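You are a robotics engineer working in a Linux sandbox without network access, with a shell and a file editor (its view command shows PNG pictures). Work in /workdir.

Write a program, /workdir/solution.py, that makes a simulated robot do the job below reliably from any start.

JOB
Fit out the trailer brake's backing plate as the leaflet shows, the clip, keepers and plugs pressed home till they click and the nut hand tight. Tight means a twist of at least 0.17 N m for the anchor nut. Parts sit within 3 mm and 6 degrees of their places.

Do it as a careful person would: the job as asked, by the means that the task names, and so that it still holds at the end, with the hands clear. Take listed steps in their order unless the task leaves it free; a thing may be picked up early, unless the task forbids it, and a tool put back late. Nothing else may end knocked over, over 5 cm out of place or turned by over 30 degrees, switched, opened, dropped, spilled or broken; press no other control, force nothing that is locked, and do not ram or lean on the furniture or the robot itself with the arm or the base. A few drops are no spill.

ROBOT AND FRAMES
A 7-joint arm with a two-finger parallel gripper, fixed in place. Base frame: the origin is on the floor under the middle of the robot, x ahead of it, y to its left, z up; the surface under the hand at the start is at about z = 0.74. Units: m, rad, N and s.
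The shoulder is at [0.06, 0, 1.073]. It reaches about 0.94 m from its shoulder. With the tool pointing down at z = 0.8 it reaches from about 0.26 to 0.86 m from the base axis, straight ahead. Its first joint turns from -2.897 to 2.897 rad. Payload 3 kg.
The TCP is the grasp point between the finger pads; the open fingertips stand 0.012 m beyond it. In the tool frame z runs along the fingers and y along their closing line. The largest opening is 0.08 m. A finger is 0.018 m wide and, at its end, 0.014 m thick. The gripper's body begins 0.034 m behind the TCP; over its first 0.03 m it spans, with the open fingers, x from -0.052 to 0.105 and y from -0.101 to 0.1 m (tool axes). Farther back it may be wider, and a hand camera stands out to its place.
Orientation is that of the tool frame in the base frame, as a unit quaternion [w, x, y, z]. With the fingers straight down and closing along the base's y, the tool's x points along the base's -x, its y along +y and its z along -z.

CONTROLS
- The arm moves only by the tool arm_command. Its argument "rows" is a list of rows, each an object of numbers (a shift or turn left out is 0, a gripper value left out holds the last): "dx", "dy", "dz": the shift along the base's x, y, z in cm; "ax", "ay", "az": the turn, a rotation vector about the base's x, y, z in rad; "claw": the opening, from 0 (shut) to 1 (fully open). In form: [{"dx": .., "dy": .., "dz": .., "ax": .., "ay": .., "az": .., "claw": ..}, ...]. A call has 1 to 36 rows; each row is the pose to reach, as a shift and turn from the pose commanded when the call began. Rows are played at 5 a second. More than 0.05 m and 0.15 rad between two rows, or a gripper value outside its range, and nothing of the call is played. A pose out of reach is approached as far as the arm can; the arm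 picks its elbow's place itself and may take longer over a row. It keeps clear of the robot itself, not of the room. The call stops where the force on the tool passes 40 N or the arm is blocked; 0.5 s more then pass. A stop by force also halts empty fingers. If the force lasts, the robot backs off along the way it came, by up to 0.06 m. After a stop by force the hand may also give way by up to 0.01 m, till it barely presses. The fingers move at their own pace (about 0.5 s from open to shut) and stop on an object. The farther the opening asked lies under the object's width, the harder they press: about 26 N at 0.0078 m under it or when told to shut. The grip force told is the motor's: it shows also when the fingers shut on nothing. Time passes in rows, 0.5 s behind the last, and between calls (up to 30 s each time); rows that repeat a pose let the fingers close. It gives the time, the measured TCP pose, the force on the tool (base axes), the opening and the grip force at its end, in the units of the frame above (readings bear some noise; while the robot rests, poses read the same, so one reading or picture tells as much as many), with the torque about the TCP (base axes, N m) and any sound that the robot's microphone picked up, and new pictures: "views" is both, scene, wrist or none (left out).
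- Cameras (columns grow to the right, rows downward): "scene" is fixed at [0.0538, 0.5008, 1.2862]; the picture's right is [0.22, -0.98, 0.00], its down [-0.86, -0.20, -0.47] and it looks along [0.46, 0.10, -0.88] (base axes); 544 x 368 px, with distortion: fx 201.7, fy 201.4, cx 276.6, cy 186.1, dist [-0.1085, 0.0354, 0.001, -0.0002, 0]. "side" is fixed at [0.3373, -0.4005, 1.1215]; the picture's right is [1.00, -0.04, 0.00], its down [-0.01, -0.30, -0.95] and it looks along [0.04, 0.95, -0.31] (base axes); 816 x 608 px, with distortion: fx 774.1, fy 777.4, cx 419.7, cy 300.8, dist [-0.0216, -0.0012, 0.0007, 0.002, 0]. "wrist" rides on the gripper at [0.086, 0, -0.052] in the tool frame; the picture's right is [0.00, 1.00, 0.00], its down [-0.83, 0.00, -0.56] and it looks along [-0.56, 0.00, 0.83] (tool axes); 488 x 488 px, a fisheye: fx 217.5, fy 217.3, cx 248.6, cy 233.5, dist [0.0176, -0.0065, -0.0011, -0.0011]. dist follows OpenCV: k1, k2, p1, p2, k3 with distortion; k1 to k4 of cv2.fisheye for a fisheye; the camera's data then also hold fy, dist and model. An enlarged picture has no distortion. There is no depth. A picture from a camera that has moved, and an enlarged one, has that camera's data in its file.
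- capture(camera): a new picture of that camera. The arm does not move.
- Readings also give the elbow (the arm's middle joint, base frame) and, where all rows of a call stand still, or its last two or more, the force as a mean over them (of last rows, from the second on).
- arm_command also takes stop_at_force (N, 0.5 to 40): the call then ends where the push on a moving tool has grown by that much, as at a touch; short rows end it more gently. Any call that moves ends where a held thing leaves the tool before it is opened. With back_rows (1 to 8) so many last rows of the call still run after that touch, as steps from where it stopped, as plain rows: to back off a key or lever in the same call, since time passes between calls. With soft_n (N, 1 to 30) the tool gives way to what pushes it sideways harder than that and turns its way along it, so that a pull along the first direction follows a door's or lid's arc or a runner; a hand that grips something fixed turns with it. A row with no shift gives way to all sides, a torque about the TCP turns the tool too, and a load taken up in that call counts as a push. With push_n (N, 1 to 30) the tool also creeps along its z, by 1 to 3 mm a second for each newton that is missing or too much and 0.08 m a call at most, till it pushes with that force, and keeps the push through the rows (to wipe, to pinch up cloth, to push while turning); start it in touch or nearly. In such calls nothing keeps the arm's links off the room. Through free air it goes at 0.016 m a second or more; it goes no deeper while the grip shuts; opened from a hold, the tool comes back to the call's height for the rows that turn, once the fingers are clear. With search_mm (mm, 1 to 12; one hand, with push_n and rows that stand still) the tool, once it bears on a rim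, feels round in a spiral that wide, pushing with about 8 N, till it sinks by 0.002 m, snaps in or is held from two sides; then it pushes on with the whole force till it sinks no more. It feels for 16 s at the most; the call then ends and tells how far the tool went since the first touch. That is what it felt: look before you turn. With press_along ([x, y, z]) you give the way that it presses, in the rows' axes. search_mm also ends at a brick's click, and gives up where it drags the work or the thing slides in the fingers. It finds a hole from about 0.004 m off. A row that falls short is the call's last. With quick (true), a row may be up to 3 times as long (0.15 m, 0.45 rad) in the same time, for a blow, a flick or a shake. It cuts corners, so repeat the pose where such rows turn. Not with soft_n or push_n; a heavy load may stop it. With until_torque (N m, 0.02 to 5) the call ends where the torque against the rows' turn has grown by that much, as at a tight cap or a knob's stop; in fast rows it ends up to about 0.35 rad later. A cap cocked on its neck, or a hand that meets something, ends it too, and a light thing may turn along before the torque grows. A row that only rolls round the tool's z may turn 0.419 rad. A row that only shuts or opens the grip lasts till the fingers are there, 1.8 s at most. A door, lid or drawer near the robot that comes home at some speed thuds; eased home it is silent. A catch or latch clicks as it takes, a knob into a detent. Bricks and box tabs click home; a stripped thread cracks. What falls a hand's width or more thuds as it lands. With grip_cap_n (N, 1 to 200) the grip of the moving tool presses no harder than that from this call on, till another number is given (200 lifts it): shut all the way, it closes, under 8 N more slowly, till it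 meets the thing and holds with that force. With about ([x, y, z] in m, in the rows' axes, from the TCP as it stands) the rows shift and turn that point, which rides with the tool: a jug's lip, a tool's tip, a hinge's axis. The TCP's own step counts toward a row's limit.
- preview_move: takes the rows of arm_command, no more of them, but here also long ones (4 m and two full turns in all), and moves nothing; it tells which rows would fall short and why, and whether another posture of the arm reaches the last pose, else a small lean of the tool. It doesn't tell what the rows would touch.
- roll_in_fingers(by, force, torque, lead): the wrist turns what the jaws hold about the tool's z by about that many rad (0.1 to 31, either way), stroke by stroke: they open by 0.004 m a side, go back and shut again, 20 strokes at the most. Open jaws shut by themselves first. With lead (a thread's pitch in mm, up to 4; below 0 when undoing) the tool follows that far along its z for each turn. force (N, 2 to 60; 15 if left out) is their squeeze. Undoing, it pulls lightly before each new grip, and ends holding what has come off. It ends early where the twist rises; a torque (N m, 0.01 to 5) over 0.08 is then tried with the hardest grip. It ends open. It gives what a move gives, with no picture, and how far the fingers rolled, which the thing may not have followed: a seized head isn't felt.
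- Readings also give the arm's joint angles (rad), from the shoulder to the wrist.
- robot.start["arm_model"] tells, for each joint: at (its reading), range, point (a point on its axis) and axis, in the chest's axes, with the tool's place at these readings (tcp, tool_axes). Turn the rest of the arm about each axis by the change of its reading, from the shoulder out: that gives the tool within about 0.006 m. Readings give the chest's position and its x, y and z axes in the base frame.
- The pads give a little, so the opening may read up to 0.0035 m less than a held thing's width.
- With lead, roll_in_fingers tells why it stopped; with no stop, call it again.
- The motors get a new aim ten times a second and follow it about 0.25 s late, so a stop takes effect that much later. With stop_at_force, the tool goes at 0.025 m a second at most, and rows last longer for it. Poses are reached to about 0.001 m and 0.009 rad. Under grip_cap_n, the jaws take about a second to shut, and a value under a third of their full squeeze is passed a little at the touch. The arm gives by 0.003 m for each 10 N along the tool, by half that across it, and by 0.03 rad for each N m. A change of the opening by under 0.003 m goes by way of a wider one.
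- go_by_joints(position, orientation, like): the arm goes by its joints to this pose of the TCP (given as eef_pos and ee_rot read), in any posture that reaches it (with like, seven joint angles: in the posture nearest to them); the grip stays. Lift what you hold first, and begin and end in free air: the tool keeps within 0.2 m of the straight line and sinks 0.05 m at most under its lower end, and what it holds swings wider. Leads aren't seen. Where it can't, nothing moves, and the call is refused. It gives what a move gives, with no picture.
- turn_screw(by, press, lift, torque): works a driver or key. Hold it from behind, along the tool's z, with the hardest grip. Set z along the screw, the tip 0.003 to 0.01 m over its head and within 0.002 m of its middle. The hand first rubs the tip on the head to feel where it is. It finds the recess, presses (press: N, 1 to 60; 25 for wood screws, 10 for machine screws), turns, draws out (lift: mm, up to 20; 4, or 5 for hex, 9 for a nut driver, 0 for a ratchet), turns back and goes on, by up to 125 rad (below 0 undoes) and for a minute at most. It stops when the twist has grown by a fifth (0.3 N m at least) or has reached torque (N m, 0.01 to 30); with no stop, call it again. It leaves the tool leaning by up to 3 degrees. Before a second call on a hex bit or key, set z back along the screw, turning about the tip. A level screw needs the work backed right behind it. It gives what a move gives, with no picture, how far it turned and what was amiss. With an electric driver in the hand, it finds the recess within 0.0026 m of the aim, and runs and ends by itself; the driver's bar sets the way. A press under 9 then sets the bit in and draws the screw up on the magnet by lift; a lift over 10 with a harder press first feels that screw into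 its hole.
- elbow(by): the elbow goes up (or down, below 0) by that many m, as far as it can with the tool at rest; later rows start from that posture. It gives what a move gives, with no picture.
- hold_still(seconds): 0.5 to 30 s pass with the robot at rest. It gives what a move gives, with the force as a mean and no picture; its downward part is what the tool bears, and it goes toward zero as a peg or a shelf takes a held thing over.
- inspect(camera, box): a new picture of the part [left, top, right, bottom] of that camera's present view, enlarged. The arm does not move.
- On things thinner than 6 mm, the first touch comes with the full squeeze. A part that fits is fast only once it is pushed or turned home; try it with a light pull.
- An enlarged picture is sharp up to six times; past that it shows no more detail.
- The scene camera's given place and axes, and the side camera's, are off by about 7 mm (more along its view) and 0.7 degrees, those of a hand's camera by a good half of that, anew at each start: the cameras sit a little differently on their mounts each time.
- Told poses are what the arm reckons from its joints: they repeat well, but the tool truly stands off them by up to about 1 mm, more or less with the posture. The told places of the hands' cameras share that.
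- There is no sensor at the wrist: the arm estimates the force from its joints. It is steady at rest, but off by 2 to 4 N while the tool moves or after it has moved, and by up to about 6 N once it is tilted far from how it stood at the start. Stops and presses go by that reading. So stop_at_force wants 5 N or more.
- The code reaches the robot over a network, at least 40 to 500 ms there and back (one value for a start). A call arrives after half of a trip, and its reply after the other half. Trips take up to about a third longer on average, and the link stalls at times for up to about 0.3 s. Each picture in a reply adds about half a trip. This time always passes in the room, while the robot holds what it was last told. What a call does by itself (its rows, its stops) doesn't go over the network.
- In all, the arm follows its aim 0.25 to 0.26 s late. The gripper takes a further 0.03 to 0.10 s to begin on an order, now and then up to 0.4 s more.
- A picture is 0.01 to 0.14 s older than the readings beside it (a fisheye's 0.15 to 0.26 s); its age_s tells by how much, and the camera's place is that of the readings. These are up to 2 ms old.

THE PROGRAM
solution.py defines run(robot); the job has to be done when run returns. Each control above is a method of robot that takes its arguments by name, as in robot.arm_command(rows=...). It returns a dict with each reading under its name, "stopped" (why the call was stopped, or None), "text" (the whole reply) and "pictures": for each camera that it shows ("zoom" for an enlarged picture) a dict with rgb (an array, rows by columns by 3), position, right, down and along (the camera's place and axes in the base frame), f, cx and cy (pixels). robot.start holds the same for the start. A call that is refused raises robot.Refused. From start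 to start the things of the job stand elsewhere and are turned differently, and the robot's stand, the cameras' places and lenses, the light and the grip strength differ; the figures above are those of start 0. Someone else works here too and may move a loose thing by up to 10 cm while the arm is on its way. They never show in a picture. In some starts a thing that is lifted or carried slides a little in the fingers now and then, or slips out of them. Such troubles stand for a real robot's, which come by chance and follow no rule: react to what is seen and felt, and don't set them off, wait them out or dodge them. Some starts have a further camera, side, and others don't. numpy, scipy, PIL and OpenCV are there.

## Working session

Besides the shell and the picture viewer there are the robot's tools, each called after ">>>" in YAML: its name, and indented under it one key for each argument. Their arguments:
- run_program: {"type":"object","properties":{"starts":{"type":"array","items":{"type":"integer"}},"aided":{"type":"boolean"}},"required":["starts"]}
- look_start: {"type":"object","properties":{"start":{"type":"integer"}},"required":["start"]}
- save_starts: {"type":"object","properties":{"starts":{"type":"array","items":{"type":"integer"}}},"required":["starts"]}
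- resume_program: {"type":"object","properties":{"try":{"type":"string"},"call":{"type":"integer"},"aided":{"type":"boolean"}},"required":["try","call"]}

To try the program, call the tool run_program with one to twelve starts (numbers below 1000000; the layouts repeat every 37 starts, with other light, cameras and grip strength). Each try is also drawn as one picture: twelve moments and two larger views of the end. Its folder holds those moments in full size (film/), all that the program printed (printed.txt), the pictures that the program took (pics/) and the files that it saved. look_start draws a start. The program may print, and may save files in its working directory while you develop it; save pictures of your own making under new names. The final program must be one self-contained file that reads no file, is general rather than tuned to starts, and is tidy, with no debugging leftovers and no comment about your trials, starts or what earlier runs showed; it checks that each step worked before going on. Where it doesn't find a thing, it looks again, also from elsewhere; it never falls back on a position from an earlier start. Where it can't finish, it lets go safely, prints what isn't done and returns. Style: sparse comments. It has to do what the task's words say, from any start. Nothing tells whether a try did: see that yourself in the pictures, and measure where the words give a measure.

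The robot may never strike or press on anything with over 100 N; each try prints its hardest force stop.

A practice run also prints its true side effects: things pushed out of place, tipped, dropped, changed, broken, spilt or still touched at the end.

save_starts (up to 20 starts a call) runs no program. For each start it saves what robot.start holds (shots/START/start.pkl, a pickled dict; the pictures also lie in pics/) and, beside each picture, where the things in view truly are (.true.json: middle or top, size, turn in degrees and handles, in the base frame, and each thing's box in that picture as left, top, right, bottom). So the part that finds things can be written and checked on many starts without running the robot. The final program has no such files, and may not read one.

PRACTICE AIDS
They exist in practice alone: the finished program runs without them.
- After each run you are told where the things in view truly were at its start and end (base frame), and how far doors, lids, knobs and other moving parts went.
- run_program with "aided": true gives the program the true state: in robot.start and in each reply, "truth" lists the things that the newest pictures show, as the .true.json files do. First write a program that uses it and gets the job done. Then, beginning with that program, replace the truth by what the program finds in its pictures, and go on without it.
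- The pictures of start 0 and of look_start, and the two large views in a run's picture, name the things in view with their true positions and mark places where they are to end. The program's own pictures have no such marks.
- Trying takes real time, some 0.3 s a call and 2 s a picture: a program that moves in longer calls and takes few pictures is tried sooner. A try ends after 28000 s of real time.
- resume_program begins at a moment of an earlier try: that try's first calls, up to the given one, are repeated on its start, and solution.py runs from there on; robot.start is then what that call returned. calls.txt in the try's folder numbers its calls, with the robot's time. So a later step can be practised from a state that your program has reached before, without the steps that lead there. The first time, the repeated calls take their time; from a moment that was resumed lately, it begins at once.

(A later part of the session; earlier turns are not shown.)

```bash
cd /workdir && sed -n 268,312p src/f_job.py && cat src/e_plan.py
```

```text
        astray = norm(np.cross(fit[:3, 3] - part.T[:3, 3], unit(part.centre - view.cam[:3, 3])))
        keep("pregrasp", [view], self, kind.name, part.T, fit)  # dev
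        log("pregrasp", round(quality, 2), "shift", (fit[:3, 3] - part.T[:3, 3]) / MM, "astray", astray / MM,  # dev
            "tool tilt", tilt_of(T @ FLIPPED), "hold", inv(reach.after)[:3, 3] / MM, "open", reach.opening / MM)  # dev
        if quality < 0.7 * CONVINCING or astray > 2 * MM:
            return False
        part.T = polish(views + [view, view], kind, part.T, [0.001] * 3 + [0.0005] * 3, 0.4 * kind.scale)
        T = part.T @ reach.before
        arm.go(shifted(T, 0.028 * way_out(T)), step=0.01)
        arm.aim = arm.at
        self.slide(T)
        miss = difference(arm.at, T)
        if norm(miss[:3]) < 2.5 * MM:
            if arm.stopped:
                arm.go(shifted(arm.at, 0.6 * MM * way_out(T)))
            arm.grip(0)
            log("gripped", miss / MM, arm.opening / MM, reach.width / MM, arm.force)  # dev
            if -4.5 * MM < arm.opening - reach.width < 2.5 * MM:
                self.held, self.width, self.hold = part, reach.width, inv(reach.after)
                return True
            arm.grip(reach.opening)
        log("take failed", miss / MM, arm.stopped)  # dev
        self.planner.failed.append(T)
        self.back_out()
        return False

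    def lift(self):
        self.arm.play([shifted(self.arm.aim, up * MM * Z) for up in (2, 6, 11, 18, 28, 40, 52, 60, 62, 62)])
        return self.look_in_hand() is not None

    def still_held(self):
        arm = self.arm
        if self.held and (arm.squeeze < 5 or "left the tool" in str(arm.stopped)):
            arm.wait(1.0)
        if self.held and arm.opening < max(self.width - 12 * MM, 1.5 * MM):
            log("lost", self.held.kind.name, self.bench.local(arm.at[:3, 3]) / MM)  # dev
            self.bench.parts.remove(self.held)
            self.held, self.mislaid = None, True
        return self.held is not None

    def look_in_hand(self, also=()):
        """Measures how the part sits in the fingers. Gives the picture, or None if the part is gone."""
        if not self.still_held():
            return None
        arm, part, kind = self.arm, self.held, self.held.kind


# ---------------------------------------------------------------- planning grasps

MARGINS = (1 * MM, 2 * MM, 4 * MM, 7 * MM)
CRAMPED = {1 * MM: 0.7, 2 * MM: 0.25, 4 * MM: 0.08, 7 * MM: 0.0}
FLIPPED = pose(R=rot(np.pi * X))

# The round band that the fingers take: its radius and its ends along the axis, in mm.
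BANDS = {"green spring": (10.9, -4.5, 4.5), "magnet": (24.9, -10, 9), "clip": (9, -6.8, 6), "plug": (10.95, -2.45, 7.5),
         "seat": (10.95, -2.7, 2.7), "red spring": (8.45, -9, 9), "keeper": (10.95, -5.4, 4.6),
         "washer": (21.95, -1.6, 1.6), "nut": (11.1, -5, 5), "adjuster": (7, 13, 31)}


def spun(angle):
    return pose(R=rot(angle * Z))


class Obstacles:
    """The heights that the hand has to stay above."""

    def __init__(self, bench, without=None, extra=None):
        self.into = inv(bench.plate)
        self.heights = bench.heights(without)
        if extra is not None:
            bench.stamp(self.heights, bench.local(extra))
        self.grown = [cv2.dilate(self.heights, disc(margin)) for margin in MARGINS]

    def depth(self, T, points, margin=0):
        """How far the points at T dip into the obstacles, widened by that one of the margins."""
        local = apply(self.into @ T, points)
        return (self.grown[margin][cells(local)] - local[:, 2]).max()

    def room(self, T, *gaps):
        """The widest margin that the hand at T keeps, or 0."""
        points, corners = hand_points(*gaps)
        if self.depth(T, corners) > -0.7 * MM:
            return 0
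        local = apply(self.into @ T, points)
        index, lowest = cells(local), local[:, 2] - 0.7 * MM
        kept = 0
        for margin, grown in zip(MARGINS, self.grown):
            if (grown[index] > lowest).any():
                break
            kept = margin
        return kept


class Grasp:
    """The tool's pose in the part's frame, and the width between the pads."""

    def __init__(self, G, width, cost, spins=(0.0,), slant=0.0, askew=0.0):
        self.G, self.width, self.cost, self.spins, self.slant = G, width, cost, spins, slant
        self.askew = pose(R=rot(askew * X))
        self.span = width + 0.02 * abs(np.sin(askew))


class Reach:
    """A chosen grasp: the tool's pose in the part's frame before and after the fingers shut."""

    def __init__(self, part, grasp, T, opening):
        self.before = inv(part.T) @ T
        self.after = self.before @ inv(grasp.askew)
        self.width, self.opening = grasp.width, opening


def band_grasps(kind, slants, corners=False):
    """Grasps across a round part, with the tool at these slants to the part's axis."""
    radius, low, high = np.array(BANDS[kind.name]) * MM
    along = np.linspace(-0.5, 0.5, 21) * (high - low)
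    spins = np.radians(np.arange(30 * corners, 360, 60 if kind.name == "nut" else 15))
    width = 2 * radius / np.cos(np.pi / 6 * corners)
    grasps = []
    for slant in np.radians(slants):
        R = STRAIGHT_DOWN @ rot(slant * Y)
        for x in (0, -3, 3, -6, 6) if abs(slant) > 0.45 else (0,):
            for z in (2, 4, 6, 7.5, 9, 10, 10.6, 11.2) if x == 0 else (6, 9, 10.6):
                spot = np.array([x, 0, z]) * MM
                line = spot + along[:, None] * R[2]
                length = ((abs(line[:, 0]) < 8 * MM) & (abs(line[:, 2] - 3.5 * MM) < 8.2 * MM)).mean() * (high - low)
                if length >= min(0.6 * (high - low), 6 * MM):
                    cost = 1.5 * max(0, 1 - length / min(high - low, 0.016)) + 0.02 * abs(x) + 0.01 * z + 0.6 * corners
                    grasps.append(Grasp(pose((low + high) / 2 * Z - R @ spot, R), width, cost, spins, slant))
    return grasps


def end_grasps(width, back, cost=0.0):
    """Grasps on two faces square to a round part's axis, the pads' tips so far back from the axis."""
    R = np.array([Y, Z, X]).T
    return [Grasp(pose(-R[:, 2] * (FINGERTIP + back), R @ rot(turn * Z)), width, cost, np.radians(np.arange(0, 360, 10)))
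            for turn in (0, np.pi)]


def arc_grasps(kind, slants, askews=(0,)):
    """Grasps across the lever's bow or a shoe's rim; askew ones tip the part as the fingers shut."""
    if kind.name == "lever":
        angles, best, leeway, radius, tips, width = np.arange(141, 241, 2), 195, 25, 59.9 * MM, 1.2 * MM, 18 * MM
    else:
        angles, best, leeway, radius, tips, width = np.arange(-39, 55, 3), 6, 11, 121.7 * MM, 23.2 * MM, 7 * MM
    if kind.name == "brown shoe":
        angles, best = 180 - angles, 180 - best
    grasps = []
    for angle, turn, slant, askew in itertools.product(angles, (-90, 90), np.radians(slants), np.radians(askews)):
        R = attitude(np.radians(angle + turn)) @ rot(slant * Y)
        outward = heading(np.radians(angle))
        dip = max(0, (R @ rot(askew * X))[:, 2] @ outward)  # The inner finger then hangs lower, over the web.
        if dip > 0.25:
            continue
        tip = radius * outward + (tips + 9 * MM * abs(np.sin(slant)) + 0.024 * dip) * Z
        off_centre = abs(angle - best) / leeway
        cost = min(off_centre ** 2, off_centre) + 2 * abs(slant) + 3 * abs(askew)
        grasps.append(Grasp(pose(tip - FINGERTIP * R[:, 2], R), width, cost, askew=askew))
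    return grasps


def fitting_grasps(kind):
    """The grasps in which a part can be put in its place."""
    if not kind.round:
        return [grasp for grasp in arc_grasps(kind, (0, -12, 12, -24, 24)) if grasp.cost < 1.5]
    if kind.name == "adjuster":
        return end_grasps(5.8 * MM, 8.2 * MM)
    grasps = band_grasps(kind, (0,) if kind.name in ("nut", "washer") else (0, -8, 8, -16, 16))
    for grasp in grasps:
        grasp.cost += 4 * abs(grasp.slant)
    return grasps


def moving_grasps(kind):
    """All grasps that hold a part, each with a guess at the cost of the pose it can be set down in."""
    if not kind.round:
        askews = (0,) if kind.name == "lever" else (0, -12, 12, -24, 24, -34, 34)
        return [(0, grasp) for grasp in arc_grasps(kind, (0, -15, 15, -30, 30, 45), askews)]
    slants = range(-100, 101, 5) if kind.reversible else range(-180, 180, 5)
    grasps = band_grasps(kind, slants) + band_grasps(kind, slants, True) * (kind.name == "nut")
    if kind.name == "adjuster":
        return [(0, grasp) for grasp in grasps + fitting_grasps(kind)]
    beyond = [max(grasp.slant - 0.8, -0.5 - grasp.slant, 0) for grasp in grasps]
    ends = end_grasps(np.ptp(kind.cloud[:, 2]), -5 * MM, 0.8) if kind.radius < 0.02 else []
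    return [(2 * round(b / 1.57 + 0.3) + 6 * min(b % 1.57, 0.3) ** 2, grasp) for b, grasp in zip(beyond, grasps)] + [
        (2, grasp) for grasp in ends]


def matched(kind, goal, T):
    """Of the poses that are as good as the goal for a round part, the one nearest to T."""
    if not kind.round:
        return goal
    axis = goal[:3, 2] * (np.sign(goal[:3, 2] @ T[:3, 2]) if kind.reversible else 1)
    return pose(goal[:3, 3], swing(T[:3, 2], axis) @ T[:3, :3])


def sits_at(kind, goal, T):
    miss = difference(T @ pose(kind.middle), matched(kind, goal, T) @ pose(kind.middle))
    return norm(miss[:3]) < 2.5 * MM and norm(miss[3:]) < np.radians(5)


def way_out(T):
    """The most upward direction in which open fingers leave a part."""
    return unit(Z - T[2, 1] * T[:3, 1])


def levelled(kind, T):
    """A round part's pose, turned about its own axis till its y is level."""
    return T @ spun(bearing(T[2, :3])) if kind.round and kind.name != "nut" and abs(T[2, 2]) < 0.999 else T


def at_rest(kind, T):
    """The attitude into which a part falls when it is let go on a level surface."""
    if kind.round:
        rest = np.round(angle_between(T[:3, 2], Z) / (np.pi / 2)) * np.pi / 2
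        axis = np.sin(rest) * unit(T[:3, 2] * [1, 1, 0]) + np.cos(rest) * Z
        return pose(T[:3, 3], swing(T[:3, 2], axis) @ T[:3, :3])
    return pose(apply(T, kind.middle), swing(T[:3, 2], Z) @ T[:3, :3]) @ pose(-kind.middle)


class Planner:
    def __init__(self, arm, bench):
        self.arm, self.bench = arm, bench
        self.failed = []

    def strain(self, T):
        """The cost of a tool pose for the arm, infinite if it is out of reach."""
        if T[2, 2] > -0.45 or not self.arm.reaches(T):
            return np.inf
        spare, _, sway, roll = self.arm.posture(T)
        tried = sum(norm(difference(T, F) * [1, 1, 1, 0.04, 0.04, 0.04]) < 0.012 for F in self.failed)
        return (0.5 * (1 + T[2, 2]) + 10 * max(0, 0.03 - spare) + 0.1 * sway ** 2 + 0.015 * abs(roll - self.arm.roll)
                + 0.6 * tried)

    def holds(self, obstacles, kind, poses, width, bound):
        """Those of the tool poses that are free and cheaper than the bound: cost, pose and opening to use."""
        found = []
        for T in poses:
            if T[2, 2] > -0.45:
                continue
            best = bound, None
            for spare, extra in ((8 * MM, 0), (5.5 * MM, 0.3)):
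                gaps = (width + spare, width)[:1 + (kind.round and kind.name != "adjuster")]
                room = obstacles.room(T, *gaps)
                if room and abs(T[2, 1]) > 0.05:
                    room = min([room] + [obstacles.room(shifted(T, d * way_out(T)), gaps[0]) for d in (0.008, 0.025)])
                if room and CRAMPED[room] + extra < best[0]:
                    best = CRAMPED[room] + extra, gaps[0]
                if room > 1.5 * MM:
                    break
            cost = best[0] + self.strain(T) if best[1] else bound
            if cost < bound:
                found.append((cost, T, best[1]))
        return sorted(found, key=lambda hold: hold[0]) + [(np.inf, None, None)]

    def taking(self, obstacles, kind, T, grasp, bound):
        sides = [T] + [T @ FLIPPED] * kind.reversible
        poses = [levelled(kind, side) @ spun(spin) @ grasp.G @ grasp.askew for side in sides for spin in grasp.spins]
        return self.holds(obstacles, kind, poses, grasp.span, bound)[0]

    def placing(self, obstacles, kind, goal, G, width):
        """The best tool pose that has a part, held with G, in its place."""
        if kind.name == "adjuster":
            down = goal @ spun(bearing(-goal[2, :3]))
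            poses = [down @ side @ spun(-bearing(G[:3, 2])) @ G for side in (np.eye(4), FLIPPED)]
        elif kind.round:
            G = FLIPPED @ G if kind.reversible and G[2, 2] > 0 else G
            poses = [goal @ spun(spin) @ G for spin in np.radians(np.arange(0, 360, 10))]
        else:
            poses = [goal @ G]
        return self.holds(obstacles, kind, poses, width, 9)[0]

    def around_goal(self, part, goal):
        return Obstacles(self.bench, part, None if part.kind.round else apply(goal, part.kind.cloud))

    def around_part(self, part):
        """The obstacles for taking a part, and the part as it rests on the map."""
        gap = self.bench.gap(part.kind, part.T)
        resting = Part(part.kind, shifted(part.T, -gap * Z) if gap < 2 * MM else part.T)
        return Obstacles(self.bench, part, None if part.kind.round else apply(resting.T, part.kind.cloud)), resting

    def direct(self, part, goal):
        """How to take the part so that it can go straight to its place."""
        (here, resting), there = self.around_part(part), self.around_goal(part, goal)
        best = 3.0, None
        for grasp in sorted(fitting_grasps(part.kind), key=lambda grasp: grasp.cost):
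            if grasp.cost >= best[0]:
                break
            cost, T, opening = self.taking(here, part.kind, resting.T, grasp, best[0] - grasp.cost)
            if T is not None:
                cost += grasp.cost + self.placing(there, part.kind, goal, grasp.G, grasp.width)[0]
                if cost < best[0]:
                    best = cost, Reach(resting, grasp, T, opening)
        return best[1]

    def indirect(self, part):
        """How to take the part so that it can be set down more handily."""
        kind = part.kind
        (here, resting), there = self.around_part(part), Obstacles(self.bench, part)
        takes, bound = [], np.inf
        for guess, grasp in sorted(moving_grasps(kind), key=lambda option: option[0] + option[1].cost):
            if grasp.cost + guess > bound:
                break
            cost, T, opening = self.taking(here, kind, resting.T, grasp, 3)
            if T is not None:
                takes.append((cost + grasp.cost + guess, cost + grasp.cost, Reach(resting, grasp, T, opening)))
                bound = min(bound, takes[-1][0] + 0.8)
        spots = self.free_spots(there, kind, part.centre)[:3]
        best = np.inf, None
        for _, cost, reach in sorted(takes, key=lambda take: take[0])[:20]:
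            cost += self.laying(there, spots, kind, reach.after, reach.width, hasty=True)[0]
            if cost < best[0]:
                best = cost, reach
        return best[1]

    def drawing(self, part, reach):
        """Where a far shoe or lever can be drawn to, low over the table: the tool's pose and the lift on the way."""
        kind, obstacles, start = part.kind, Obstacles(self.bench, part), part.T @ reach.before
        body = np.vstack([apply(inv(G), kind.sparse) for G in (reach.before, reach.after)] + [hand_points(reach.width)[0]])
        toward, options = bearing(self.arm.shoulder - part.centre), []
        for far, way, turn in itertools.product(np.arange(0.03, 0.2, 0.015), np.arange(-1.5, 1.6, 0.25), (0, -0.35, 0.35)):
            step = np.r_[far * heading(toward + way), turn * Z]
            there = nudged(start, step) @ inv(reach.before)
            under = obstacles.grown[3][cells(self.bench.local(apply(there, kind.sparse)))]
            if TABLE - MM < under.min() and under.max() < BOARD + MM:
                there = shifted(there, obstacles.depth(there, kind.sparse) * Z)
                lift = 4 * MM + max(obstacles.depth(nudged(start, t * step), body, 2) for t in np.linspace(0, 1, 12))
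                out = norm((there @ reach.before)[:2, 3] - self.arm.shoulder[:2])
                options.append((10 * max(out - 0.72, 0) + 2 * far + 0.5 * abs(turn) + 15 * lift, there, lift))
        best = np.inf, None
        for cost, there, lift in sorted(options, key=lambda option: option[0])[:30]:
            T = there @ reach.before
            if cost < best[0] and lift < 0.04 and self.arm.reaches(T) and obstacles.room(T, reach.opening):
                best = min(best, (cost + self.next_take(obstacles, kind, there), (T, lift)), key=lambda option: option[0])
        return best[1]

    def freer_places(self, obstacles, part):
        """The shifts that would leave a part easier to grasp, each with its cost."""
        kind, floor, shifts = part.kind, cv2.erode(obstacles.grown[0], disc(3 * MM)), []
        upright = part.T @ FLIPPED if kind.round and part.T[2, 2] < 0 else part.T
        for way in np.arange(16) * np.pi / 8:
            for far in np.arange(1, 13) * 5 * MM:
                there = shifted(part.T, far * heading(way))
                points = self.bench.local(apply(there, kind.cloud))
                drop = (points[:, 2] - floor[cells(points)]).min()
                if drop < -1 * MM or floor[cells(points)].min() < TABLE - MM:
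                    break
                if round(far / MM) in (10, 20, 30, 45, 60):
                    unsure = 40 * drop + 0.5 * (not self.bench.bears(kind, shifted(there, -drop * Z)))
                    cost = self.next_take(obstacles, kind, shifted(upright, far * heading(way)))
                    shifts.append((cost + unsure + (8 * far if cost < 2.5 else 0.5 - 8 * far), far * heading(way)))
        return sorted(shifts, key=lambda shift: shift[0])

    def touches(self, obstacles, part, shift):
        """Poses in which the shut fingers can move a part along, from behind or by pressing on it, with their costs."""
        body, ahead = apply(part.T, part.kind.sparse), unit(shift)
        low, high = body[:, 2].min(), body[:, 2].max()
        summit, hand = body[body[:, 2] > high - 0.5 * MM].mean(0), hand_points(0)[0]
        offsets = [0 * X] + [0.6 * part.kind.radius * heading(a) for a in np.arange(8) * np.pi / 4] * int(abs(part.T[2, 2]) > 0.99)
        for turn, lean in itertools.product(range(0, 360, 30), [0 * X] + [0.3 * heading(a) for a in np.arange(6) * np.pi / 3]):
            R = attitude(bearing(ahead) + np.radians(turn), lean)
            tips = hand @ R.T
            foot = tips[tips[:, 2] < tips[:, 2].min() + 0.3 * MM].mean(0)
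            places = [(0.3 + 0.7 * (high - low > 8 * MM) + 20 * norm(offset), summit + offset, 0) for offset in offsets]
            if turn % 90 == 0:
                behind = ((part.centre - body) @ ahead).max() + ((tips - foot)[tips[:, 2] < foot[2] + high - low] @ ahead).max()
                places.append((0, np.r_[(part.centre - (behind + 3 * MM) * ahead)[:2], low + 1.2 * MM], high - low - 3 * MM))
            for cost, place, leeway in places:
                T = pose(place - foot, R)
                rise = -np.inf
                for t in np.linspace(0, 1, 5):
                    if rise < leeway - MM:
                        rise = max(rise, obstacles.depth(shifted(T, t * (shift + 3 * MM * ahead)), hand, 1))
                if rise < leeway - MM and self.arm.reaches(shifted(T, shift)):
                    T = shifted(T, max(0, rise + 1.2 * MM) * Z * (leeway > 0))
                    yield cost + self.strain(T) + norm(lean), T, leeway == 0

    def shoving(self, part):
        """How to shove a part that can't be grasped: the tool's pose, whether it presses on top, and the shift."""
        obstacles, resting = self.around_part(part)
        best = np.inf, None
        for cost, shift in self.freer_places(obstacles, resting)[:25]:
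            if cost < best[0]:
                for effort, T, pressing in self.touches(obstacles, resting, shift):
                    best = min(best, (cost + effort, (T, pressing, shift)), key=lambda option: option[0])
        return best[1]

    def free_spots(self, obstacles, kind, near):
        """Flat, open places within easy reach, the best first."""
        heights = obstacles.heights
        steps = cv2.dilate(heights, np.ones((3, 3))) - cv2.erode(heights, np.ones((3, 3))) > 1.5 * MM
        flat, wide = (cv2.distanceTransform((~mask).astype(np.uint8), cv2.DIST_L2, 3)[::8, ::8] * CELL
                      for mask in (steps | (heights > BOARD + MM), heights > BOARD + 6 * MM))
        grid = np.dstack([*np.mgrid[:MAP_SIZE[0]:8, :MAP_SIZE[1]:8] * CELL + MAP_CORNER[:, None, None], heights[::8, ::8]])
        points = apply(self.bench.plate, grid)
        out = norm((points - self.arm.shoulder)[..., :2])
        worth = np.minimum(wide, 0.11) - 0.06 * norm(points - near) - 0.3 * np.maximum(abs(out - 0.58) - 0.08, 0)
        worth[(flat < min(kind.radius, 0.06) + 0.012) | (out > 0.75) | (out < 0.34) | (abs(grid[..., 0]) > 0.5)
              | (abs(grid[..., 1] - 0.04) > 0.2)] = -9
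        spots = []
        while len(spots) < 10 and worth.max() > -9:
            spots.append(points[np.unravel_index(worth.argmax(), worth.shape)])
            worth[norm(points - spots[-1]) < 0.04] = -9
        return spots

    def next_take(self, obstacles, kind, T):
        """The cost of taking up a part again that was let go at T, in a grasp that brings it on."""
        T = at_rest(kind, T)
        T = shifted(T, -self.bench.gap(kind, T) * Z)
        if kind.round and kind.name != "adjuster" and abs(T[2, 2]) < 0.5:
            grasps = band_grasps(kind, (-40, 56), kind.name == "nut")
            grasps = [grasp for grasp in grasps if grasp.cost < 1 and abs(inv(grasp.G)[0, 3]) < 3 * MM][::2]
        else:
            grasps = sorted(fitting_grasps(kind), key=lambda grasp: grasp.cost)[:8]
        best = 2.5
        for grasp in grasps:
            best = min(best, self.taking(obstacles, kind, T, grasp, best)[0])
            if best < 0.3:
                break
        return best

    def laying(self, obstacles, spots, kind, G, width, hasty=False):
        """How to set down a part held with G as near upright as can be: the cost, the tool's pose and the opening."""
        if kind.reversible and G[2, 2] > 0:
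            G = FLIPPED @ G
        rests = [(np.pi / 2, 0)] if kind.name == "adjuster" else [(0, 0), (np.pi / 2, 2), (np.pi, 4)][:3 if kind.round else 1]
        options = []
        for tilt in np.radians(np.arange(-40, 54, 3)):
            R = attitude(0) @ rot(tilt * Y)
            lean = angle_between((R @ G[:3, :3].T)[:, 2], Z)
            options += [(cost + 16 * (lean - rest) ** 2 + 0.2 * tilt ** 2, R) for rest, cost in rests if abs(lean - rest) < 0.35]
        best = np.inf, None, None
        for cost, R in sorted(options, key=lambda option: option[0]):
            body = apply(pose(R=R) @ inv(G), kind.sparse)
            foot = np.r_[apply(pose(R=R) @ inv(G), kind.middle)[:2], body[:, 2].min()]
            tips, corners = (points @ R[2] - foot[2] for points in (FINGER_POINTS, hand_points(width)[1]))
            drop = max(1.2 * MM - tips.min(), 0)
            cost += 120 * drop
            if drop > 4 * MM or corners.min() + drop < -8 * MM:
                continue
            for k, spot in enumerate(spots):
                bound = best[0] - cost - 0.03 * k - 0.3
                if bound < 0:
                    break
                poses = [pose(spot + drop * Z, rot(yaw * Z)) @ pose(-foot, R) for yaw in np.radians(np.arange(0, 360, 30))]
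                poses = [T for T in poses if obstacles.depth(T @ inv(G), kind.sparse, 2) < MM]
                for found, T, opening in self.holds(obstacles, kind, poses, width, bound)[:-1]:
                    found += cost + 0.03 * k
                    if found < best[0] - 0.3:
                        found += 0 if hasty else self.next_take(obstacles, kind, T @ inv(G))
                        best = min(best, (found, T, opening), key=lambda option: option[0])
        return best
```

```bash
cd /workdir && cat src/d_see.py
```

```text
# ---------------------------------------------------------------- finding the plate

def blue_centre(view, level):
    """Where the blue disc in the plate's middle lies on the given level, and which way its label is."""
    tones = view.tones(0.8)
    best = None
    for bluer in np.arange(0.25, 0.75, 0.07):
        blue = (tones[..., 2] - tones[..., 0] > bluer) & (tones[..., 2] - tones[..., 1] > 0.4 * bluer)
        count, labels = cv2.connectedComponents(cv2.morphologyEx(blue.astype(np.uint8), cv2.MORPH_OPEN, np.ones((3, 3))))
        for k in range(1, count):
            px = np.argwhere(labels == k)[:, ::-1]
            if not 60 < len(px) < 9000 or not view.inside(px, 2).all():
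                continue
            flat = view.on_level(px, level)[:, :2].astype(np.float32)
            centre, radius = cv2.minEnclosingCircle(flat)
            filled = cv2.contourArea(cv2.convexHull(flat / MM)) * MM ** 2 / (np.pi * radius ** 2)
            error = abs(np.log(radius / 0.035)) + abs(filled - 0.85)
            if error < 0.35 and (best is None or error < best[0]):
                best = error, np.r_[centre, level], radius
    if best is None:
        return None
    _, centre, radius = best
    around = np.array([heading(a) for a in np.radians(np.arange(0, 360, 4))])
    px = view.project(centre + radius * np.linspace(0.55, 0.85, 6)[:, None, None] * around)
    red = sample(tones, px)[..., 0].mean(0)
    white = np.maximum(red - np.median(red) - 0.15, 0)
    return (centre, bearing(white @ around)) if white.any() else None


def fit_plate_and_mount(views, T, mount_error, stages):
    """Fits the plate's pose and the error of the camera's mounting together."""
    prior = T
    sigma = np.r_[0.02, 0.02, 0.001, 0.0005, 0.0005, 0.2, [0.006] * 3, [0.007] * 3]
    for shape, reach in stages:
        for view in views:
            view.cam = view.told @ mount_error
        terms = [edge_terms(view, shape, T, reach, with_camera=True) for view in views]
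        step = robust_step(terms, reach, np.r_[difference(T, prior), difference(mount_error, np.eye(4))], sigma)
        T, mount_error = nudged(T, step[:6]), mount_error @ nudged(np.eye(4), step[6:])
    for view in views:
        view.cam = view.told @ mount_error
    return T, mount_error


def plate_grey(views, plate):
    """The colour of the plate's face in this light."""
    face = apply(plate, [r * heading(a) for r in (0.05, 0.08, 0.115) for a in np.arange(0, 2 * np.pi, 0.1)])
    return np.median(np.vstack([sample(v.rgb, v.project(face[v.sees(face)])[None])[0] for v in views]), 0)


# ---------------------------------------------------------------- what stands on the table

CELL = 1 * MM
CONVINCING = 0.4
MAP_CORNER, MAP_SIZE = np.array([-0.68, -0.34]), (1400, 900)


def cells(points):
    index = ((points[..., :2] - MAP_CORNER) / CELL + 0.5).astype(np.int32)
    return np.clip(index[..., 0], 0, MAP_SIZE[0] - 1), np.clip(index[..., 1], 0, MAP_SIZE[1] - 1)


def disc(radius):
    n = int(round(radius / CELL))
    return (norm(np.mgrid[-n:n + 1, -n:n + 1].T) <= n + 0.3).astype(np.uint8)


class Part:
    def __init__(self, kind, T, quality=1.0):
        self.kind, self.T, self.quality = kind, T, quality
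        self.fitted = self.confirmed = False
        self.tries = 0

    @property
    def centre(self):
        return apply(self.T, self.kind.middle)


class Bench:
    """The table as a map of heights in the plate's frame, with the parts that were seen on it."""

    def __init__(self, plate):
        self.plate, self.parts, self.leaflet = plate, [], None
        self.fixed = np.full(MAP_SIZE, TABLE, np.float32)
        (u0, u1), (v0, v1) = cells(np.array([BOARD_X, BOARD_Y]).T)
        self.fixed[u0:u1 + 1, v0:v1 + 1] = BOARD
        for shape in (PLATE, HOLDERS):
            self.stamp(self.fixed, shape.cloud(0.8 * MM))
        self.fixed = cv2.morphologyEx(self.fixed, cv2.MORPH_CLOSE, np.ones((2, 2)))
        self.ground = self.fixed.copy()
        self.build_on(np.zeros((0, 3)))
        self.fixed[:, :cells(np.array([0, TABLE_Y[0] - 0.006]))[1]] = TABLE - 0.04
        (sill, wall), (end, _) = cells(np.array([[SILL_X, SILL_Y], [WALL_X, 0]]))
        self.fixed[sill:, :end], self.fixed[wall:] = SILL_TOP, 2.0

    def build_on(self, points):
        """Adds to what loose parts can rest on."""
        self.stamp(self.ground, points)
        ground = cv2.morphologyEx(self.ground, cv2.MORPH_CLOSE, np.ones((2, 2)))
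        self.floor, self.reach_up = cv2.erode(ground, disc(2 * MM)), cv2.dilate(ground, disc(2 * MM))

    @staticmethod
    def stamp(heights, points):
        np.maximum.at(heights, cells(points), points[:, 2].astype(np.float32))

    def local(self, points):
        return apply(inv(self.plate), points)

    def add_leaflet(self, T):
        self.leaflet = T
        self.stamp(self.fixed, self.local(apply(T, LEAFLET.cloud(1.3 * MM))))

    def heights(self, without=None):
        heights = self.fixed.copy()
        for part in self.parts:
            if part is not without:
                self.stamp(heights, self.local(apply(part.T, part.kind.cloud)))
        return heights

    def gap(self, kind, T):
        """How far a part at T hangs above what it would rest on."""
        points = self.local(apply(T, kind.sparse))
        return (points[:, 2] - self.floor[cells(points)]).min()

    def settle(self, kind, T, eye):
        """T moved along the line of sight until the part rests."""
        ray = apply(T, kind.middle) - eye
        for _ in range(2):
            T = shifted(T, -ray * self.gap(kind, T) / ray[2])
        return T

    def bears(self, kind, T):
        """Whether a part at T is borne on all sides of its middle."""
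        points, centre = self.local(apply(T, kind.cloud)), self.local(apply(T, kind.middle))
        touch = points[points[:, 2] < self.reach_up[cells(points)] + 1.2 * MM]
        if any(norm(p.centre - apply(T, kind.middle)) < p.kind.radius + kind.radius - 3 * MM for p in self.parts
               if p.kind.round and not p.fitted):
            return True
        return len(touch) > 2 and cv2.pointPolygonTest(cv2.convexHull((touch[:, :2] / MM).astype(np.float32)),
                                                       tuple(centre[:2] / MM), True) > -1

    def on_table(self, view, px):
        u, v, _ = np.moveaxis(self.local(view.on_level(px, self.plate[2, 3] + TABLE)), -1, 0)
        return (TABLE_X[0] < u) & (u < TABLE_X[1]) & (TABLE_Y[0] < v) & (v < TABLE_Y[1])

    def plain(self, view, px):
        """Which pixels have the board or the mat behind them, not the plate or the floor."""
        off_centre = norm(self.local(view.on_level(px, self.plate[2, 3] + 2 * MM)))
        return self.on_table(view, px) & (off_centre > PLATE_RADIUS + 3 * MM)

    def missing(self, kind):
        return kind.count - sum(part.kind is kind for part in self.parts)

    def convincing(self, part):
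        """The score from which a close sighting counts; the plate is a poorer background than the table."""
        return 0.5 if not self.on_plate(part.centre, 0.01) else 0.3 if part.kind.round else 0.42

    def on_plate(self, point, margin=0.0):
        return norm(self.local(point)[:2]) < PLATE_RADIUS + margin

    def blockers(self, centre, without=None):
        near = [p for p in self.parts if p is not without and norm(p.centre - centre) < p.kind.radius + 0.07]
        return [(p.kind.shape, p.T) for p in near] + [(PLATE_FITTINGS, self.plate)] * int(self.on_plate(centre, 0.015))


# ---------------------------------------------------------------- telling the parts in a picture

# Log red over green, log blue over green (both against the plate's grey), and their spread.
PAINTS = {"wood": (0.18, -0.345, 0.05), "mat": (-0.21, -0.175, 0.04), "neutral": (0.0, -0.03, 0.04),
          "green": (-0.55, -0.475, 0.1), "gold": (0.2, -0.8, 0.08), "red": (1.03, -0.145, 0.15),
          "copper": (0.51, -0.265, 0.06), "blue": (-0.35, 0.4, 0.1)}


def materials(rgb, white):
    """For each material, how likely each pixel shows it."""
    tones = np.log(rgb.astype(np.float32) / white.astype(np.float32) + 0.05)
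    red, blue, light = tones[..., 0] - tones[..., 1], tones[..., 2] - tones[..., 1], tones.mean(-1)
    like = {}
    for name, (r, b, spread) in PAINTS.items():
        warm, tint = (red - r - blue + b) / (spread + 0.05), (red - r + blue - b) / spread
        like[name] = 1 / (1 + (warm ** 2 + tint ** 2) / 8) ** 3
    total = sum(like.values())
    like = {name: value / total for name, value in like.items()}
    like["steel"] = like["neutral"] * np.clip((light + 1.1) / 0.5, 0, 1)
    like["dark"] = like["neutral"] * np.clip((-0.4 - light) / 0.35, 0, 1)
    return like


def dots(view, px):
    mask = np.zeros(view.size[::-1], np.uint8)
    mask[tuple(np.round(px).astype(int).T[::-1])] = 1
    return mask


def probes(view, kind, T):
    """Pixel places on the part's edges, on its body, just outside it and on its smooth faces; the edges' angles."""
    px, normal = edge_pixels(view, T, *edge_points(kind.shape, *outline(view, kind.shape, T, 2.0)))
    mask = silhouette(view, kind.shape, T).astype(np.uint8)
    body = cv2.erode(mask, np.ones((3, 3))) & silhouette(view, kind.shape, T, 0.55)
    outside = cv2.dilate(mask, np.ones((9, 9))) - cv2.dilate(mask, np.ones((5, 5)))
    smooth = mask > cv2.dilate(dots(view, px), disc(2 * CELL))
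    areas = [np.argwhere(m)[::int(m.sum()) // 61 + 1, ::-1].astype(float) for m in (body, outside, smooth)]
    return [px] + areas, np.arctan2(normal[:, 1], normal[:, 0])


def round_probes(view, kind, T):
    """The same for a round part in the middle of a facing view, from a store of upright drawings."""
    C = inv(view.cam) @ T
    slant = int(round(np.degrees(np.arccos(np.clip(-C[2, 2], -1, 1))) / 4))
    distance = 1.3 ** round(np.log(C[2, 3]) / np.log(1.3))
    if (slant, distance) not in kind.templates:
        half = int(kind.radius / kind.scale * 1.15) + 8
        blank = View(dict(rgb=np.zeros((2 * half + 1, 2 * half + 1, 3), np.uint8), position=(0, 0, 0), right=X, down=Y,
                          along=Z, f=distance / kind.scale, cx=half, cy=half))
        groups, angle = probes(blank, kind, pose(distance * Z, rot(np.radians(180 - 4 * slant) * Y)))
        kind.templates[slant, distance] = [px - half for px in groups], angle
    groups, angle = kind.templates[slant, distance]
    turn = bearing(C[:3, 2])
    R = rot(turn * Z)[:2, :2].T * view.focal[0] * kind.scale / C[2, 3]
    middle = view.pixels(C[:3, 3])
    return [px @ R + middle for px in groups], angle + turn


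class Judge:
    """Scores poses of one kind of part by the edges and colours of a facing view."""

    def __init__(self, bench, view, kind, centre, reach):
        self.kind, self.reach = kind, int(reach / kind.scale)
        self.view = view = view.facing(centre, 1.2 * kind.radius + reach + 9 * kind.scale, kind.scale)
        tones = view.tones(0.6)
        slope = [cv2.Sobel(tones, -1, *d, ksize=3) / 8 for d in ((1, 0), (0, 1))]
        grey = [s.mean(-1) for s in slope]
        hue = [s - g[..., None] for s, g in zip(slope, grey)]
        xx, xy, yy = (grey[i] * grey[j] + 3 * (hue[i] * hue[j]).sum(-1) for i, j in ((0, 0), (0, 1), (1, 1)))
        power = xx + yy + 1e-9
        ridge = power / (power + 0.03 ** 2) * np.sqrt(power / cv2.dilate(power, np.ones((5, 5))))
        channels = [ridge * ((np.cos(a) ** 2 * xx + np.sin(2 * a) * xy + np.sin(a) ** 2 * yy) / power) ** 3
                    for a in np.arange(8) * np.pi / 8]
        like = materials(view.rgb, view.white)
        own = np.minimum(sum(like[name] for name in kind.materials), 1)
        self.seen = view.known.copy()
        for shape, T in [view.hand] * bool(view.hand):
            self.seen &= ~silhouette(view, shape, T)
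        beside = own.copy()
        if "steel" in kind.materials:
            grey = ~bench.plain(view, np.mgrid[:len(own), :len(own)].T)
            own[grey], beside[grey] = 0.6 * own[grey], 0.2
        for shape, T in view.blockers:
            taken = silhouette(view, shape, T)
            own[taken] = 0.3 if shape.materials & kind.shape.materials else np.maximum(own[taken], 0.3)
            beside[taken] = 0.2
            px, normal = edge_pixels(view, T, *edge_points(shape, *outline(view, shape, T, 1.5)))
            for k, channel in enumerate(channels):
                along = px[abs(normal @ heading(k * np.pi / 8)[:2]) > 0.85]
                known = cv2.dilate(dots(view, along), disc(2 * CELL)) > 0
                channel[known] = np.minimum(channel[known], 0.3)
        self.channels = np.array([np.where(self.seen, c, unseen) for c, unseen in
                                  zip(channels + [own, beside, ridge ** 2], [0.3] * 8 + [0.5, 0.2, 0.1])], np.float32)

    def scan(self, marks, reach):
        """The best score of the probes within so many pixels, and the shift that gives it."""
        groups, angle = marks
        counts = [len(px) for px in groups]
        if min(counts[:2]) < 5:
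            return 0.0, np.zeros(2)
        n = self.view.size[0]
        spots = np.clip(np.round(np.vstack(groups)).astype(int), reach, n - 1 - reach)
        channel = np.r_[np.round(angle * 8 / np.pi).astype(int) % 8, np.repeat([8, 9, 10], counts[1:])]
        weight = np.repeat(np.array([0.65, 0.35, -0.3, -0.3 * (self.kind.radius < 0.03)]) / np.maximum(counts, 1), counts)
        shifts = np.mgrid[-reach:reach + 1, -reach:reach + 1].reshape(2, -1).T
        score = weight.astype(np.float32) @ self.channels.take(
            ((channel * n + spots[:, 1]) * n + spots[:, 0])[:, None] + (shifts[:, 1] * n + shifts[:, 0]))
        return float(score.max()), shifts[score.argmax()]

    def rate(self, T, reach=0):
        return self.scan(probes(self.view, self.kind, T), reach)[0]


def attitudes(kind):
    """The ways that a part may lie, and whether each is a leaning one."""
    if not kind.round:
        return [(rot(a * Z), False) for a in np.radians(np.arange(0, 360, 4))]
    step = np.radians(90 / np.ceil(kind.radius / (4.5 * kind.scale) * np.pi / 2))
    found = []
    for tilt in np.arange(0, np.pi + 1e-6, step):
        if kind.tilts[0] - 1 < np.degrees(tilt) < kind.tilts[1] + 1:
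            span = np.pi if kind.reversible and np.sin(tilt) > 0.999 else 2 * np.pi
            turns = np.linspace(0, span, int(span * np.sin(tilt) / step) + 1, endpoint=False)
            found += [(rot(a * Z) @ rot(tilt * Y), abs(np.sin(2 * tilt)) > 0.01) for a in turns]
    return found


def polish(views, kind, T, sigma, scale):
    """Refines a pose on facing views; sigma says how far it may stray."""
    close = [view.facing(apply(T, kind.middle), 1.15 * kind.radius + 12 * scale, scale) for view in views]
    reaches = [r for r in (14, 9, 6) if r * scale < 4.5 * kind.scale] + [4, 2.5, 2]
    centred = pose(-kind.middle)
    fit = refine(close, kind.centred, T @ inv(centred), reaches, sigma) @ centred
    if kind.round and kind.name != "nut":
        fit = pose(fit[:3, 3], swing(T[:3, 2], fit[:3, 2]) @ T[:3, :3])
    return fit


def greyness(views, points):
    """How far the pictures show these points as neither coloured nor wooden."""
    seen = [materials(sample(v.rgb, v.project(points[v.sees(points)])[None]), v.white)["neutral"][0]
            for v in views if v.sees(points).any()]
    return np.concatenate(seen + [[0.5]]).mean()


def glance(judge, T, reach):
    """The best score of a pose shifted across the view by up to so many pixels, and the shifted pose."""
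    kind, view = judge.kind, judge.view
    score, shift = judge.scan((round_probes if kind.round else probes)(view, kind, T), reach)
    return score, shifted(T, view.cam[:3, :2] @ shift * kind.scale)


def ranged(bench, judge, T, eye):
    """A round part's pose, moved along the first line of sight to where a second picture shows it."""
    kind, ray = judge.kind, unit(T[:3, 3] - eye)
    options = []
    for depth in np.arange(-12, 21, 2) * MM:
        there = shifted(T, depth * ray)
        gap = bench.gap(kind, there)
        rests = abs(gap) < 1.5 * MM
        if depth == 0 or gap > -1.5 * MM:
            score = glance(judge, there, 1)[0] - 0.1 * (not rests) - 0.03 * (depth != 0)
            options.append((score, shifted(there, -gap * rests * Z)))
    return max(options, key=lambda option: option[0])[1]


def tipped(bench, judges, kind, T):
    """The likeliest poses near T of a shoe or the lever that lies across something."""
    eye, middle = judges[0].view.cam[:3, 3], apply(T, kind.middle)
    turns = [rot(tilt * heading(a)) @ rot(yaw * Z) for tilt in (0.15, 0.3, 0.46, 0.64)
             for a in np.arange(0, 2 * np.pi, 0.17 / tilt) for yaw in (-0.16, -0.08, 0, 0.08, 0.16)]
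    guesses = [glance(judges[0], bench.settle(kind, pose(middle, R @ T[:3, :3]) @ pose(-kind.middle), eye), 9) for R in turns]
    ray = unit(middle - eye)
    guesses = [shifted(T, depth * ray) for _, T in sorted(guesses, key=lambda guess: -guess[0])[:10]
               for depth in np.arange(-20, 21, 5) * MM]
    return sorted(guesses, key=lambda T: -sum(judge.rate(T, 1) for judge in judges))[:3]


def recognise(bench, views, kind, near, reach, fine=False):
    """The likeliest pose of such a part within reach of a point."""
    judges = [Judge(bench, view, kind, near, reach) for view in views]
    first, scale = judges[0], kind.scale * (0.4 if fine else 0.7)

    def assess(T, leaning):
        tilt = 0.15 if leaning or kind.name == "adjuster" else 0.002 if kind.round else 0.04
        sigma = [0.005, 0.005, 0.002 if leaning else 0.001, tilt, tilt, 0.15]
        fit = polish(views, kind, T, sigma, scale)
        if not kind.round:
            slid = [fit @ pose(R=rot(a * Z)) for a in np.radians(np.arange(-7.5, 8, 1.5))]
            fit = polish(views, kind, max(slid, key=judges[-1].rate), sigma, scale)
        quality = np.mean([judge.rate(fit) for judge in judges])
        quality -= 0.015 * leaning + (0.07 if kind.round and not bench.bears(kind, fit) else 0)
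        if "shoe" in kind.name:
            grey = greyness(views, apply(fit, kind.lining))
            quality += 0.2 * (grey - 0.5) * (1 if kind.name == "grey shoe" else -1)
        return Part(kind, fit, quality)

    guesses = []
    for R, leaning in attitudes(kind):
        score, T = glance(first, pose(near - R @ kind.middle, R), first.reach)
        guesses.append((score - 0.03 * leaning, leaning, T))
    guesses.sort(key=lambda guess: -guess[0])
    results, tried = [], {False: [], True: []}
    for score, leaning, T in guesses:
        if score < guesses[0][0] - 0.12 or (results and score < 0.35):
            break
        mark = T[:3, 2 if kind.round else 0]
        if len(tried[leaning]) == 2 + fine or any(
                (abs(mark @ m) if kind.reversible else mark @ m) > 0.92 for m in tried[leaning]):
            continue
        tried[leaning].append(mark)
        T = bench.settle(kind, T, first.view.cam[:3, 3])
        if kind.round and fine:
            T = ranged(bench, judges[-1], T, first.view.cam[:3, 3])
        results += [assess(T @ pose(R=rot(spin * Z)), leaning) for spin in ((0, 0.35, 0.7) if kind.name == "nut" else (0,))]
    best = max(results, key=lambda part: part.quality)
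    if fine and not kind.round and best.quality < 0.7:
        results += [assess(T, True) for T in tipped(bench, judges, kind, best.T)]
    return max(results, key=lambda part: part.quality)


# ---------------------------------------------------------------- taking stock

class Mosaic:
    """The pictures laid side by side on one level of the plate's frame."""
    STEP = 2 * MM

    def __init__(self, bench, views, level):
        self.views = [view for view in views if view.dist is None]
        self.grid = np.dstack(np.meshgrid(np.arange(*TABLE_X, self.STEP), np.arange(TABLE_Y[0] - 0.02, 0.4, self.STEP)))
        self.points = apply(bench.plate, np.dstack([self.grid, np.full(self.grid.shape[:2], level)]))
        rgb = np.full(self.points.shape, 128, np.uint8)
        best = np.zeros(self.grid.shape[:2])
        self.source, self.plain = np.full(best.shape, -1), np.zeros(best.shape, bool)
        self.px = np.zeros(self.grid.shape, int)
        for k, view in enumerate(self.views):
            u = bench.local(view.on_level(view.size * np.array([[0, 0], [0, 1], [1, 0], [1, 1]]), self.points[0, 0, 2]))[:, 0]
            strip = np.s_[:, slice(*np.searchsorted(self.grid[0, :, 0], [u.min(), u.max()]))]
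            points = self.points[strip]
            if not points.size:
                continue
            px = view.project(points)
            worth = unit(view.cam[:3, 3] - points)[..., 2] * view.sees(points)
            take = worth > best[strip]
            rgb[strip][take] = sample(cv2.GaussianBlur(view.rgb, (0, 0), 1.0), px)[take]
            best[strip][take], self.source[strip][take], self.px[strip][take] = worth[take], k, px[take]
            self.plain[strip][take] = bench.plain(view, px[take])
        self.like = materials(rgb, views[0].white)
        self.open = self.source >= 0

    def explain(self, shape, T, margin=2):
        """Strikes out what the shape covers, and so many pixels round it."""
        for k, view in enumerate(self.views):
            mine = self.source == k
            if mine.any():
                mask = cv2.dilate(silhouette(view, shape, T).astype(np.uint8), disc(margin * CELL))
                self.open[mine] &= mask[self.px[mine][:, 1], self.px[mine][:, 0]] == 0

    def stencil(self, points, yaw, half):
        mask = np.zeros((2 * half + 1, 2 * half + 1), np.float32)
        spots = np.round(points[:, :2] @ rot(yaw * Z)[:2, :2].T / self.STEP).astype(int) + half
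        mask[spots[:, 1], spots[:, 0]] = 1
        return mask

    def seeds(self, kind, area, count):
        """Places with enough of the part's colours."""
        own = (np.minimum(sum(self.like[name] for name in kind.materials), 1) * self.open * area).astype(np.float32)
        if kind.round:
            fit = np.subtract(*(cv2.GaussianBlur(own, (0, 0), k * kind.radius / self.STEP) for k in (0.45, 1.3)))
        else:
            stencils = (self.stencil(kind.cloud - kind.middle, yaw, int(kind.radius / self.STEP) + 2)
                        for yaw in np.arange(0, 2 * np.pi, 0.25))
            fit = 0
            for stencil in stencils:
                fit = np.maximum(fit, cv2.filter2D(own, -1, stencil / stencil.sum(), borderType=cv2.BORDER_CONSTANT) - 0.3)
        found = []
        while len(found) < count and fit.max() > 0.1:
            at = np.unravel_index(fit.argmax(), fit.shape)
            found.append(self.points[at])
            fit[norm(self.grid - self.grid[at]) < 1.3 * kind.radius] = 0
        return found


def find_leaflet(bench, views):
    """The leaflet's pose, from where its lower edge meets the mat."""
    mosaic = Mosaic(bench, views, TABLE)
    behind = mosaic.grid[..., 1] > BOARD_Y[1] + 0.005
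    paper = ((1 - 2 * mosaic.like["mat"]) * (mosaic.open & behind)).astype(np.float32)
    u, v = np.mgrid[-0.24:0.24:MM, -0.02:0.04:MM].reshape(2, -1)
    within = (abs(u) < 0.21) & (v > 0)
    best = 0.25, None
    for yaw in np.arange(-0.8, 0.8, 0.03):
        inner, outer = (mosaic.stencil(np.c_[u, v][m], yaw, 124) for m in (within, ~within))
        fit = cv2.filter2D(paper, -1, 0.5 * (inner / inner.sum() - outer / outer.sum()), borderType=cv2.BORDER_CONSTANT)
        at = np.unravel_index(fit.argmax(), fit.shape)
        if fit[at] > best[0]:
            best = fit[at], pose(mosaic.points[at], bench.plate[:3, :3] @ rot(yaw * Z))
    return best[1]


def best_views(views, kind, centre):
    """The pictures that show most of a part's surroundings, the sharper and steeper ones first."""
    around = centre + kind.radius * np.array([0 * Z] + [heading(a) for a in np.arange(8) * np.pi / 4])
    ranked = sorted(((v.sees(around, 6).mean(), unit(v.cam[:3, 3] - centre)[2] - 0.3 * (v.dist is not None), k)
                     for k, v in enumerate(views)), reverse=True)
    return [views[k] for n, (share, worth, k) in enumerate(ranked) if n == 0 or (
        share > (0.9 if kind.round else 0.3) and worth > 0.6 and views[k].dist is None)][:2 if kind.round else 3]


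RIVALS = [("brown shoe", "grey shoe"), ("lever",), ("magnet",), ("washer",), ("adjuster",), ("keeper",),
          ("red spring",), ("green spring",), ("plug", "seat", "clip", "nut")]


def take_stock(bench, views):
    """Finds the loose parts anew, but for those that were seen closely and are still there."""
    bench.parts = [p for p in bench.parts if p.fitted or p.confirmed and Judge(
        bench, best_views(views, p.kind, p.centre)[0], p.kind, p.centre, 0).rate(p.T, 2) > CONVINCING]
    mosaic = Mosaic(bench, views, BOARD + 9 * MM)
    for part in bench.parts:
        mosaic.explain(part.kind.shape, part.T)
    if bench.leaflet is not None:
        mosaic.explain(LEAFLET, bench.leaflet, 12)
    for names in RIVALS:
        kinds = [KINDS[name] for name in names if bench.missing(KINDS[name])]
        candidates = []
        for kind in kinds:
            for seed in mosaic.seeds(kind, mosaic.plain, sum(map(bench.missing, kinds)) + (2 if kind.round else 0)):
                chosen = best_views(views, kind, seed)
                for view in chosen:
                    view.blockers = bench.blockers(seed) if kind.round else []
                candidates.append(recognise(bench, chosen, kind, seed, 0.35 * kind.radius + 0.004))
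        for part in sorted(candidates, key=lambda part: -part.quality):
            clash = any(norm((part.centre - p.centre)[:2]) < (0.015 if part.kind.round else 0.04)
                        for p in bench.parts if p.kind.name in names)
            if part.quality > CONVINCING and bench.missing(part.kind) and not clash:
                bench.parts.append(part)
                mosaic.explain(part.kind.shape, part.T)


def find_on_plate(bench, views, kind):
    """The likeliest places of a loose part of this kind on the plate or against it."""
    reach = 0.018 if kind.round else 0.03
    marks = np.arange(-8, 9) * 1.8 * reach
    candidates, found = [], []
    for seed in (apply(bench.plate, [u, v, 0.012]) for u in marks for v in marks):
        if views and bench.on_plate(seed, 0.012 if kind.round else 0.05):
            chosen = best_views(views, kind, seed)
            for view in chosen:
                view.blockers = bench.blockers(seed)
            candidates.append(recognise(bench, chosen, kind, seed, reach))
    for part in sorted(candidates, key=lambda part: -part.quality):
        if not any(p.kind is kind and norm(p.centre - part.centre) < min(kind.radius, 0.025) for p in bench.parts + found):
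            found.append(part)
    return found[:4]


def find_in_hand(bench, view, kind, hold):
    """The pose of a part that was last seen in the fingers at hold, and the share of its edges that show."""
    firm = 0.004 if kind.round and kind.name != "adjuster" else 0.02
    sigma = in_axes(view.tool, [1.5 * MM, 0.7 * MM, 1.5 * MM, firm, 0.03, firm])
    expected = apply(view.tool @ hold, kind.middle)
    judge = Judge(bench, view, kind, expected, 0.008)
    sharp = view.facing(expected, 1.3 * kind.radius + 0.008, 0.3 * kind.scale)
    down = unit(-view.tool[2, :3] * [1, 0, 1])
    turn = min(0.15, 0.003 / kind.radius)
    slides = [view.tool @ pose(sunk * MM * down, rot(turns * turn * Y)) @ hold
              for sunk in np.arange(-4, 11) for turns in range(-3, 4)]
    fits = []
    for k, fit in enumerate([view.tool @ hold] + sorted(slides, key=lambda guess: -judge.rate(guess))[:4]):
        for _ in range(1 + (k > 0)):
            fit = polish([view], kind, fit, sigma, 0.3 * kind.scale)
        edges = support(sharp, kind.shape, fit)[0]
        fits.append((edges + 0.5 * judge.rate(fit) - 0.08 * (k > 0) - 0.2 * norm(difference(fit, view.tool @ hold)[3:]),
                     edges, fit))
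    _, edges, T = max(fits, key=lambda found: found[0])

    # One picture tells little of a small part's distance, and parts slide downward rather than sideways.
    moved_by, ray = apply(T, kind.middle) - expected, unit(expected - view.cam[:3, 3])
    across = norm(np.cross(moved_by, ray))
    axes = np.array([np.cross(Y, down) / (0.5 * MM), down / (0.5 * MM + across)]) @ view.tool[:3, :3].T
    nearer = -(axes @ ray) @ (axes @ moved_by) / (norm(axes @ ray) ** 2 + (kind.radius / 4e-5) ** 2)
    return shifted(T, kind.round * nearer * ray), edges
```

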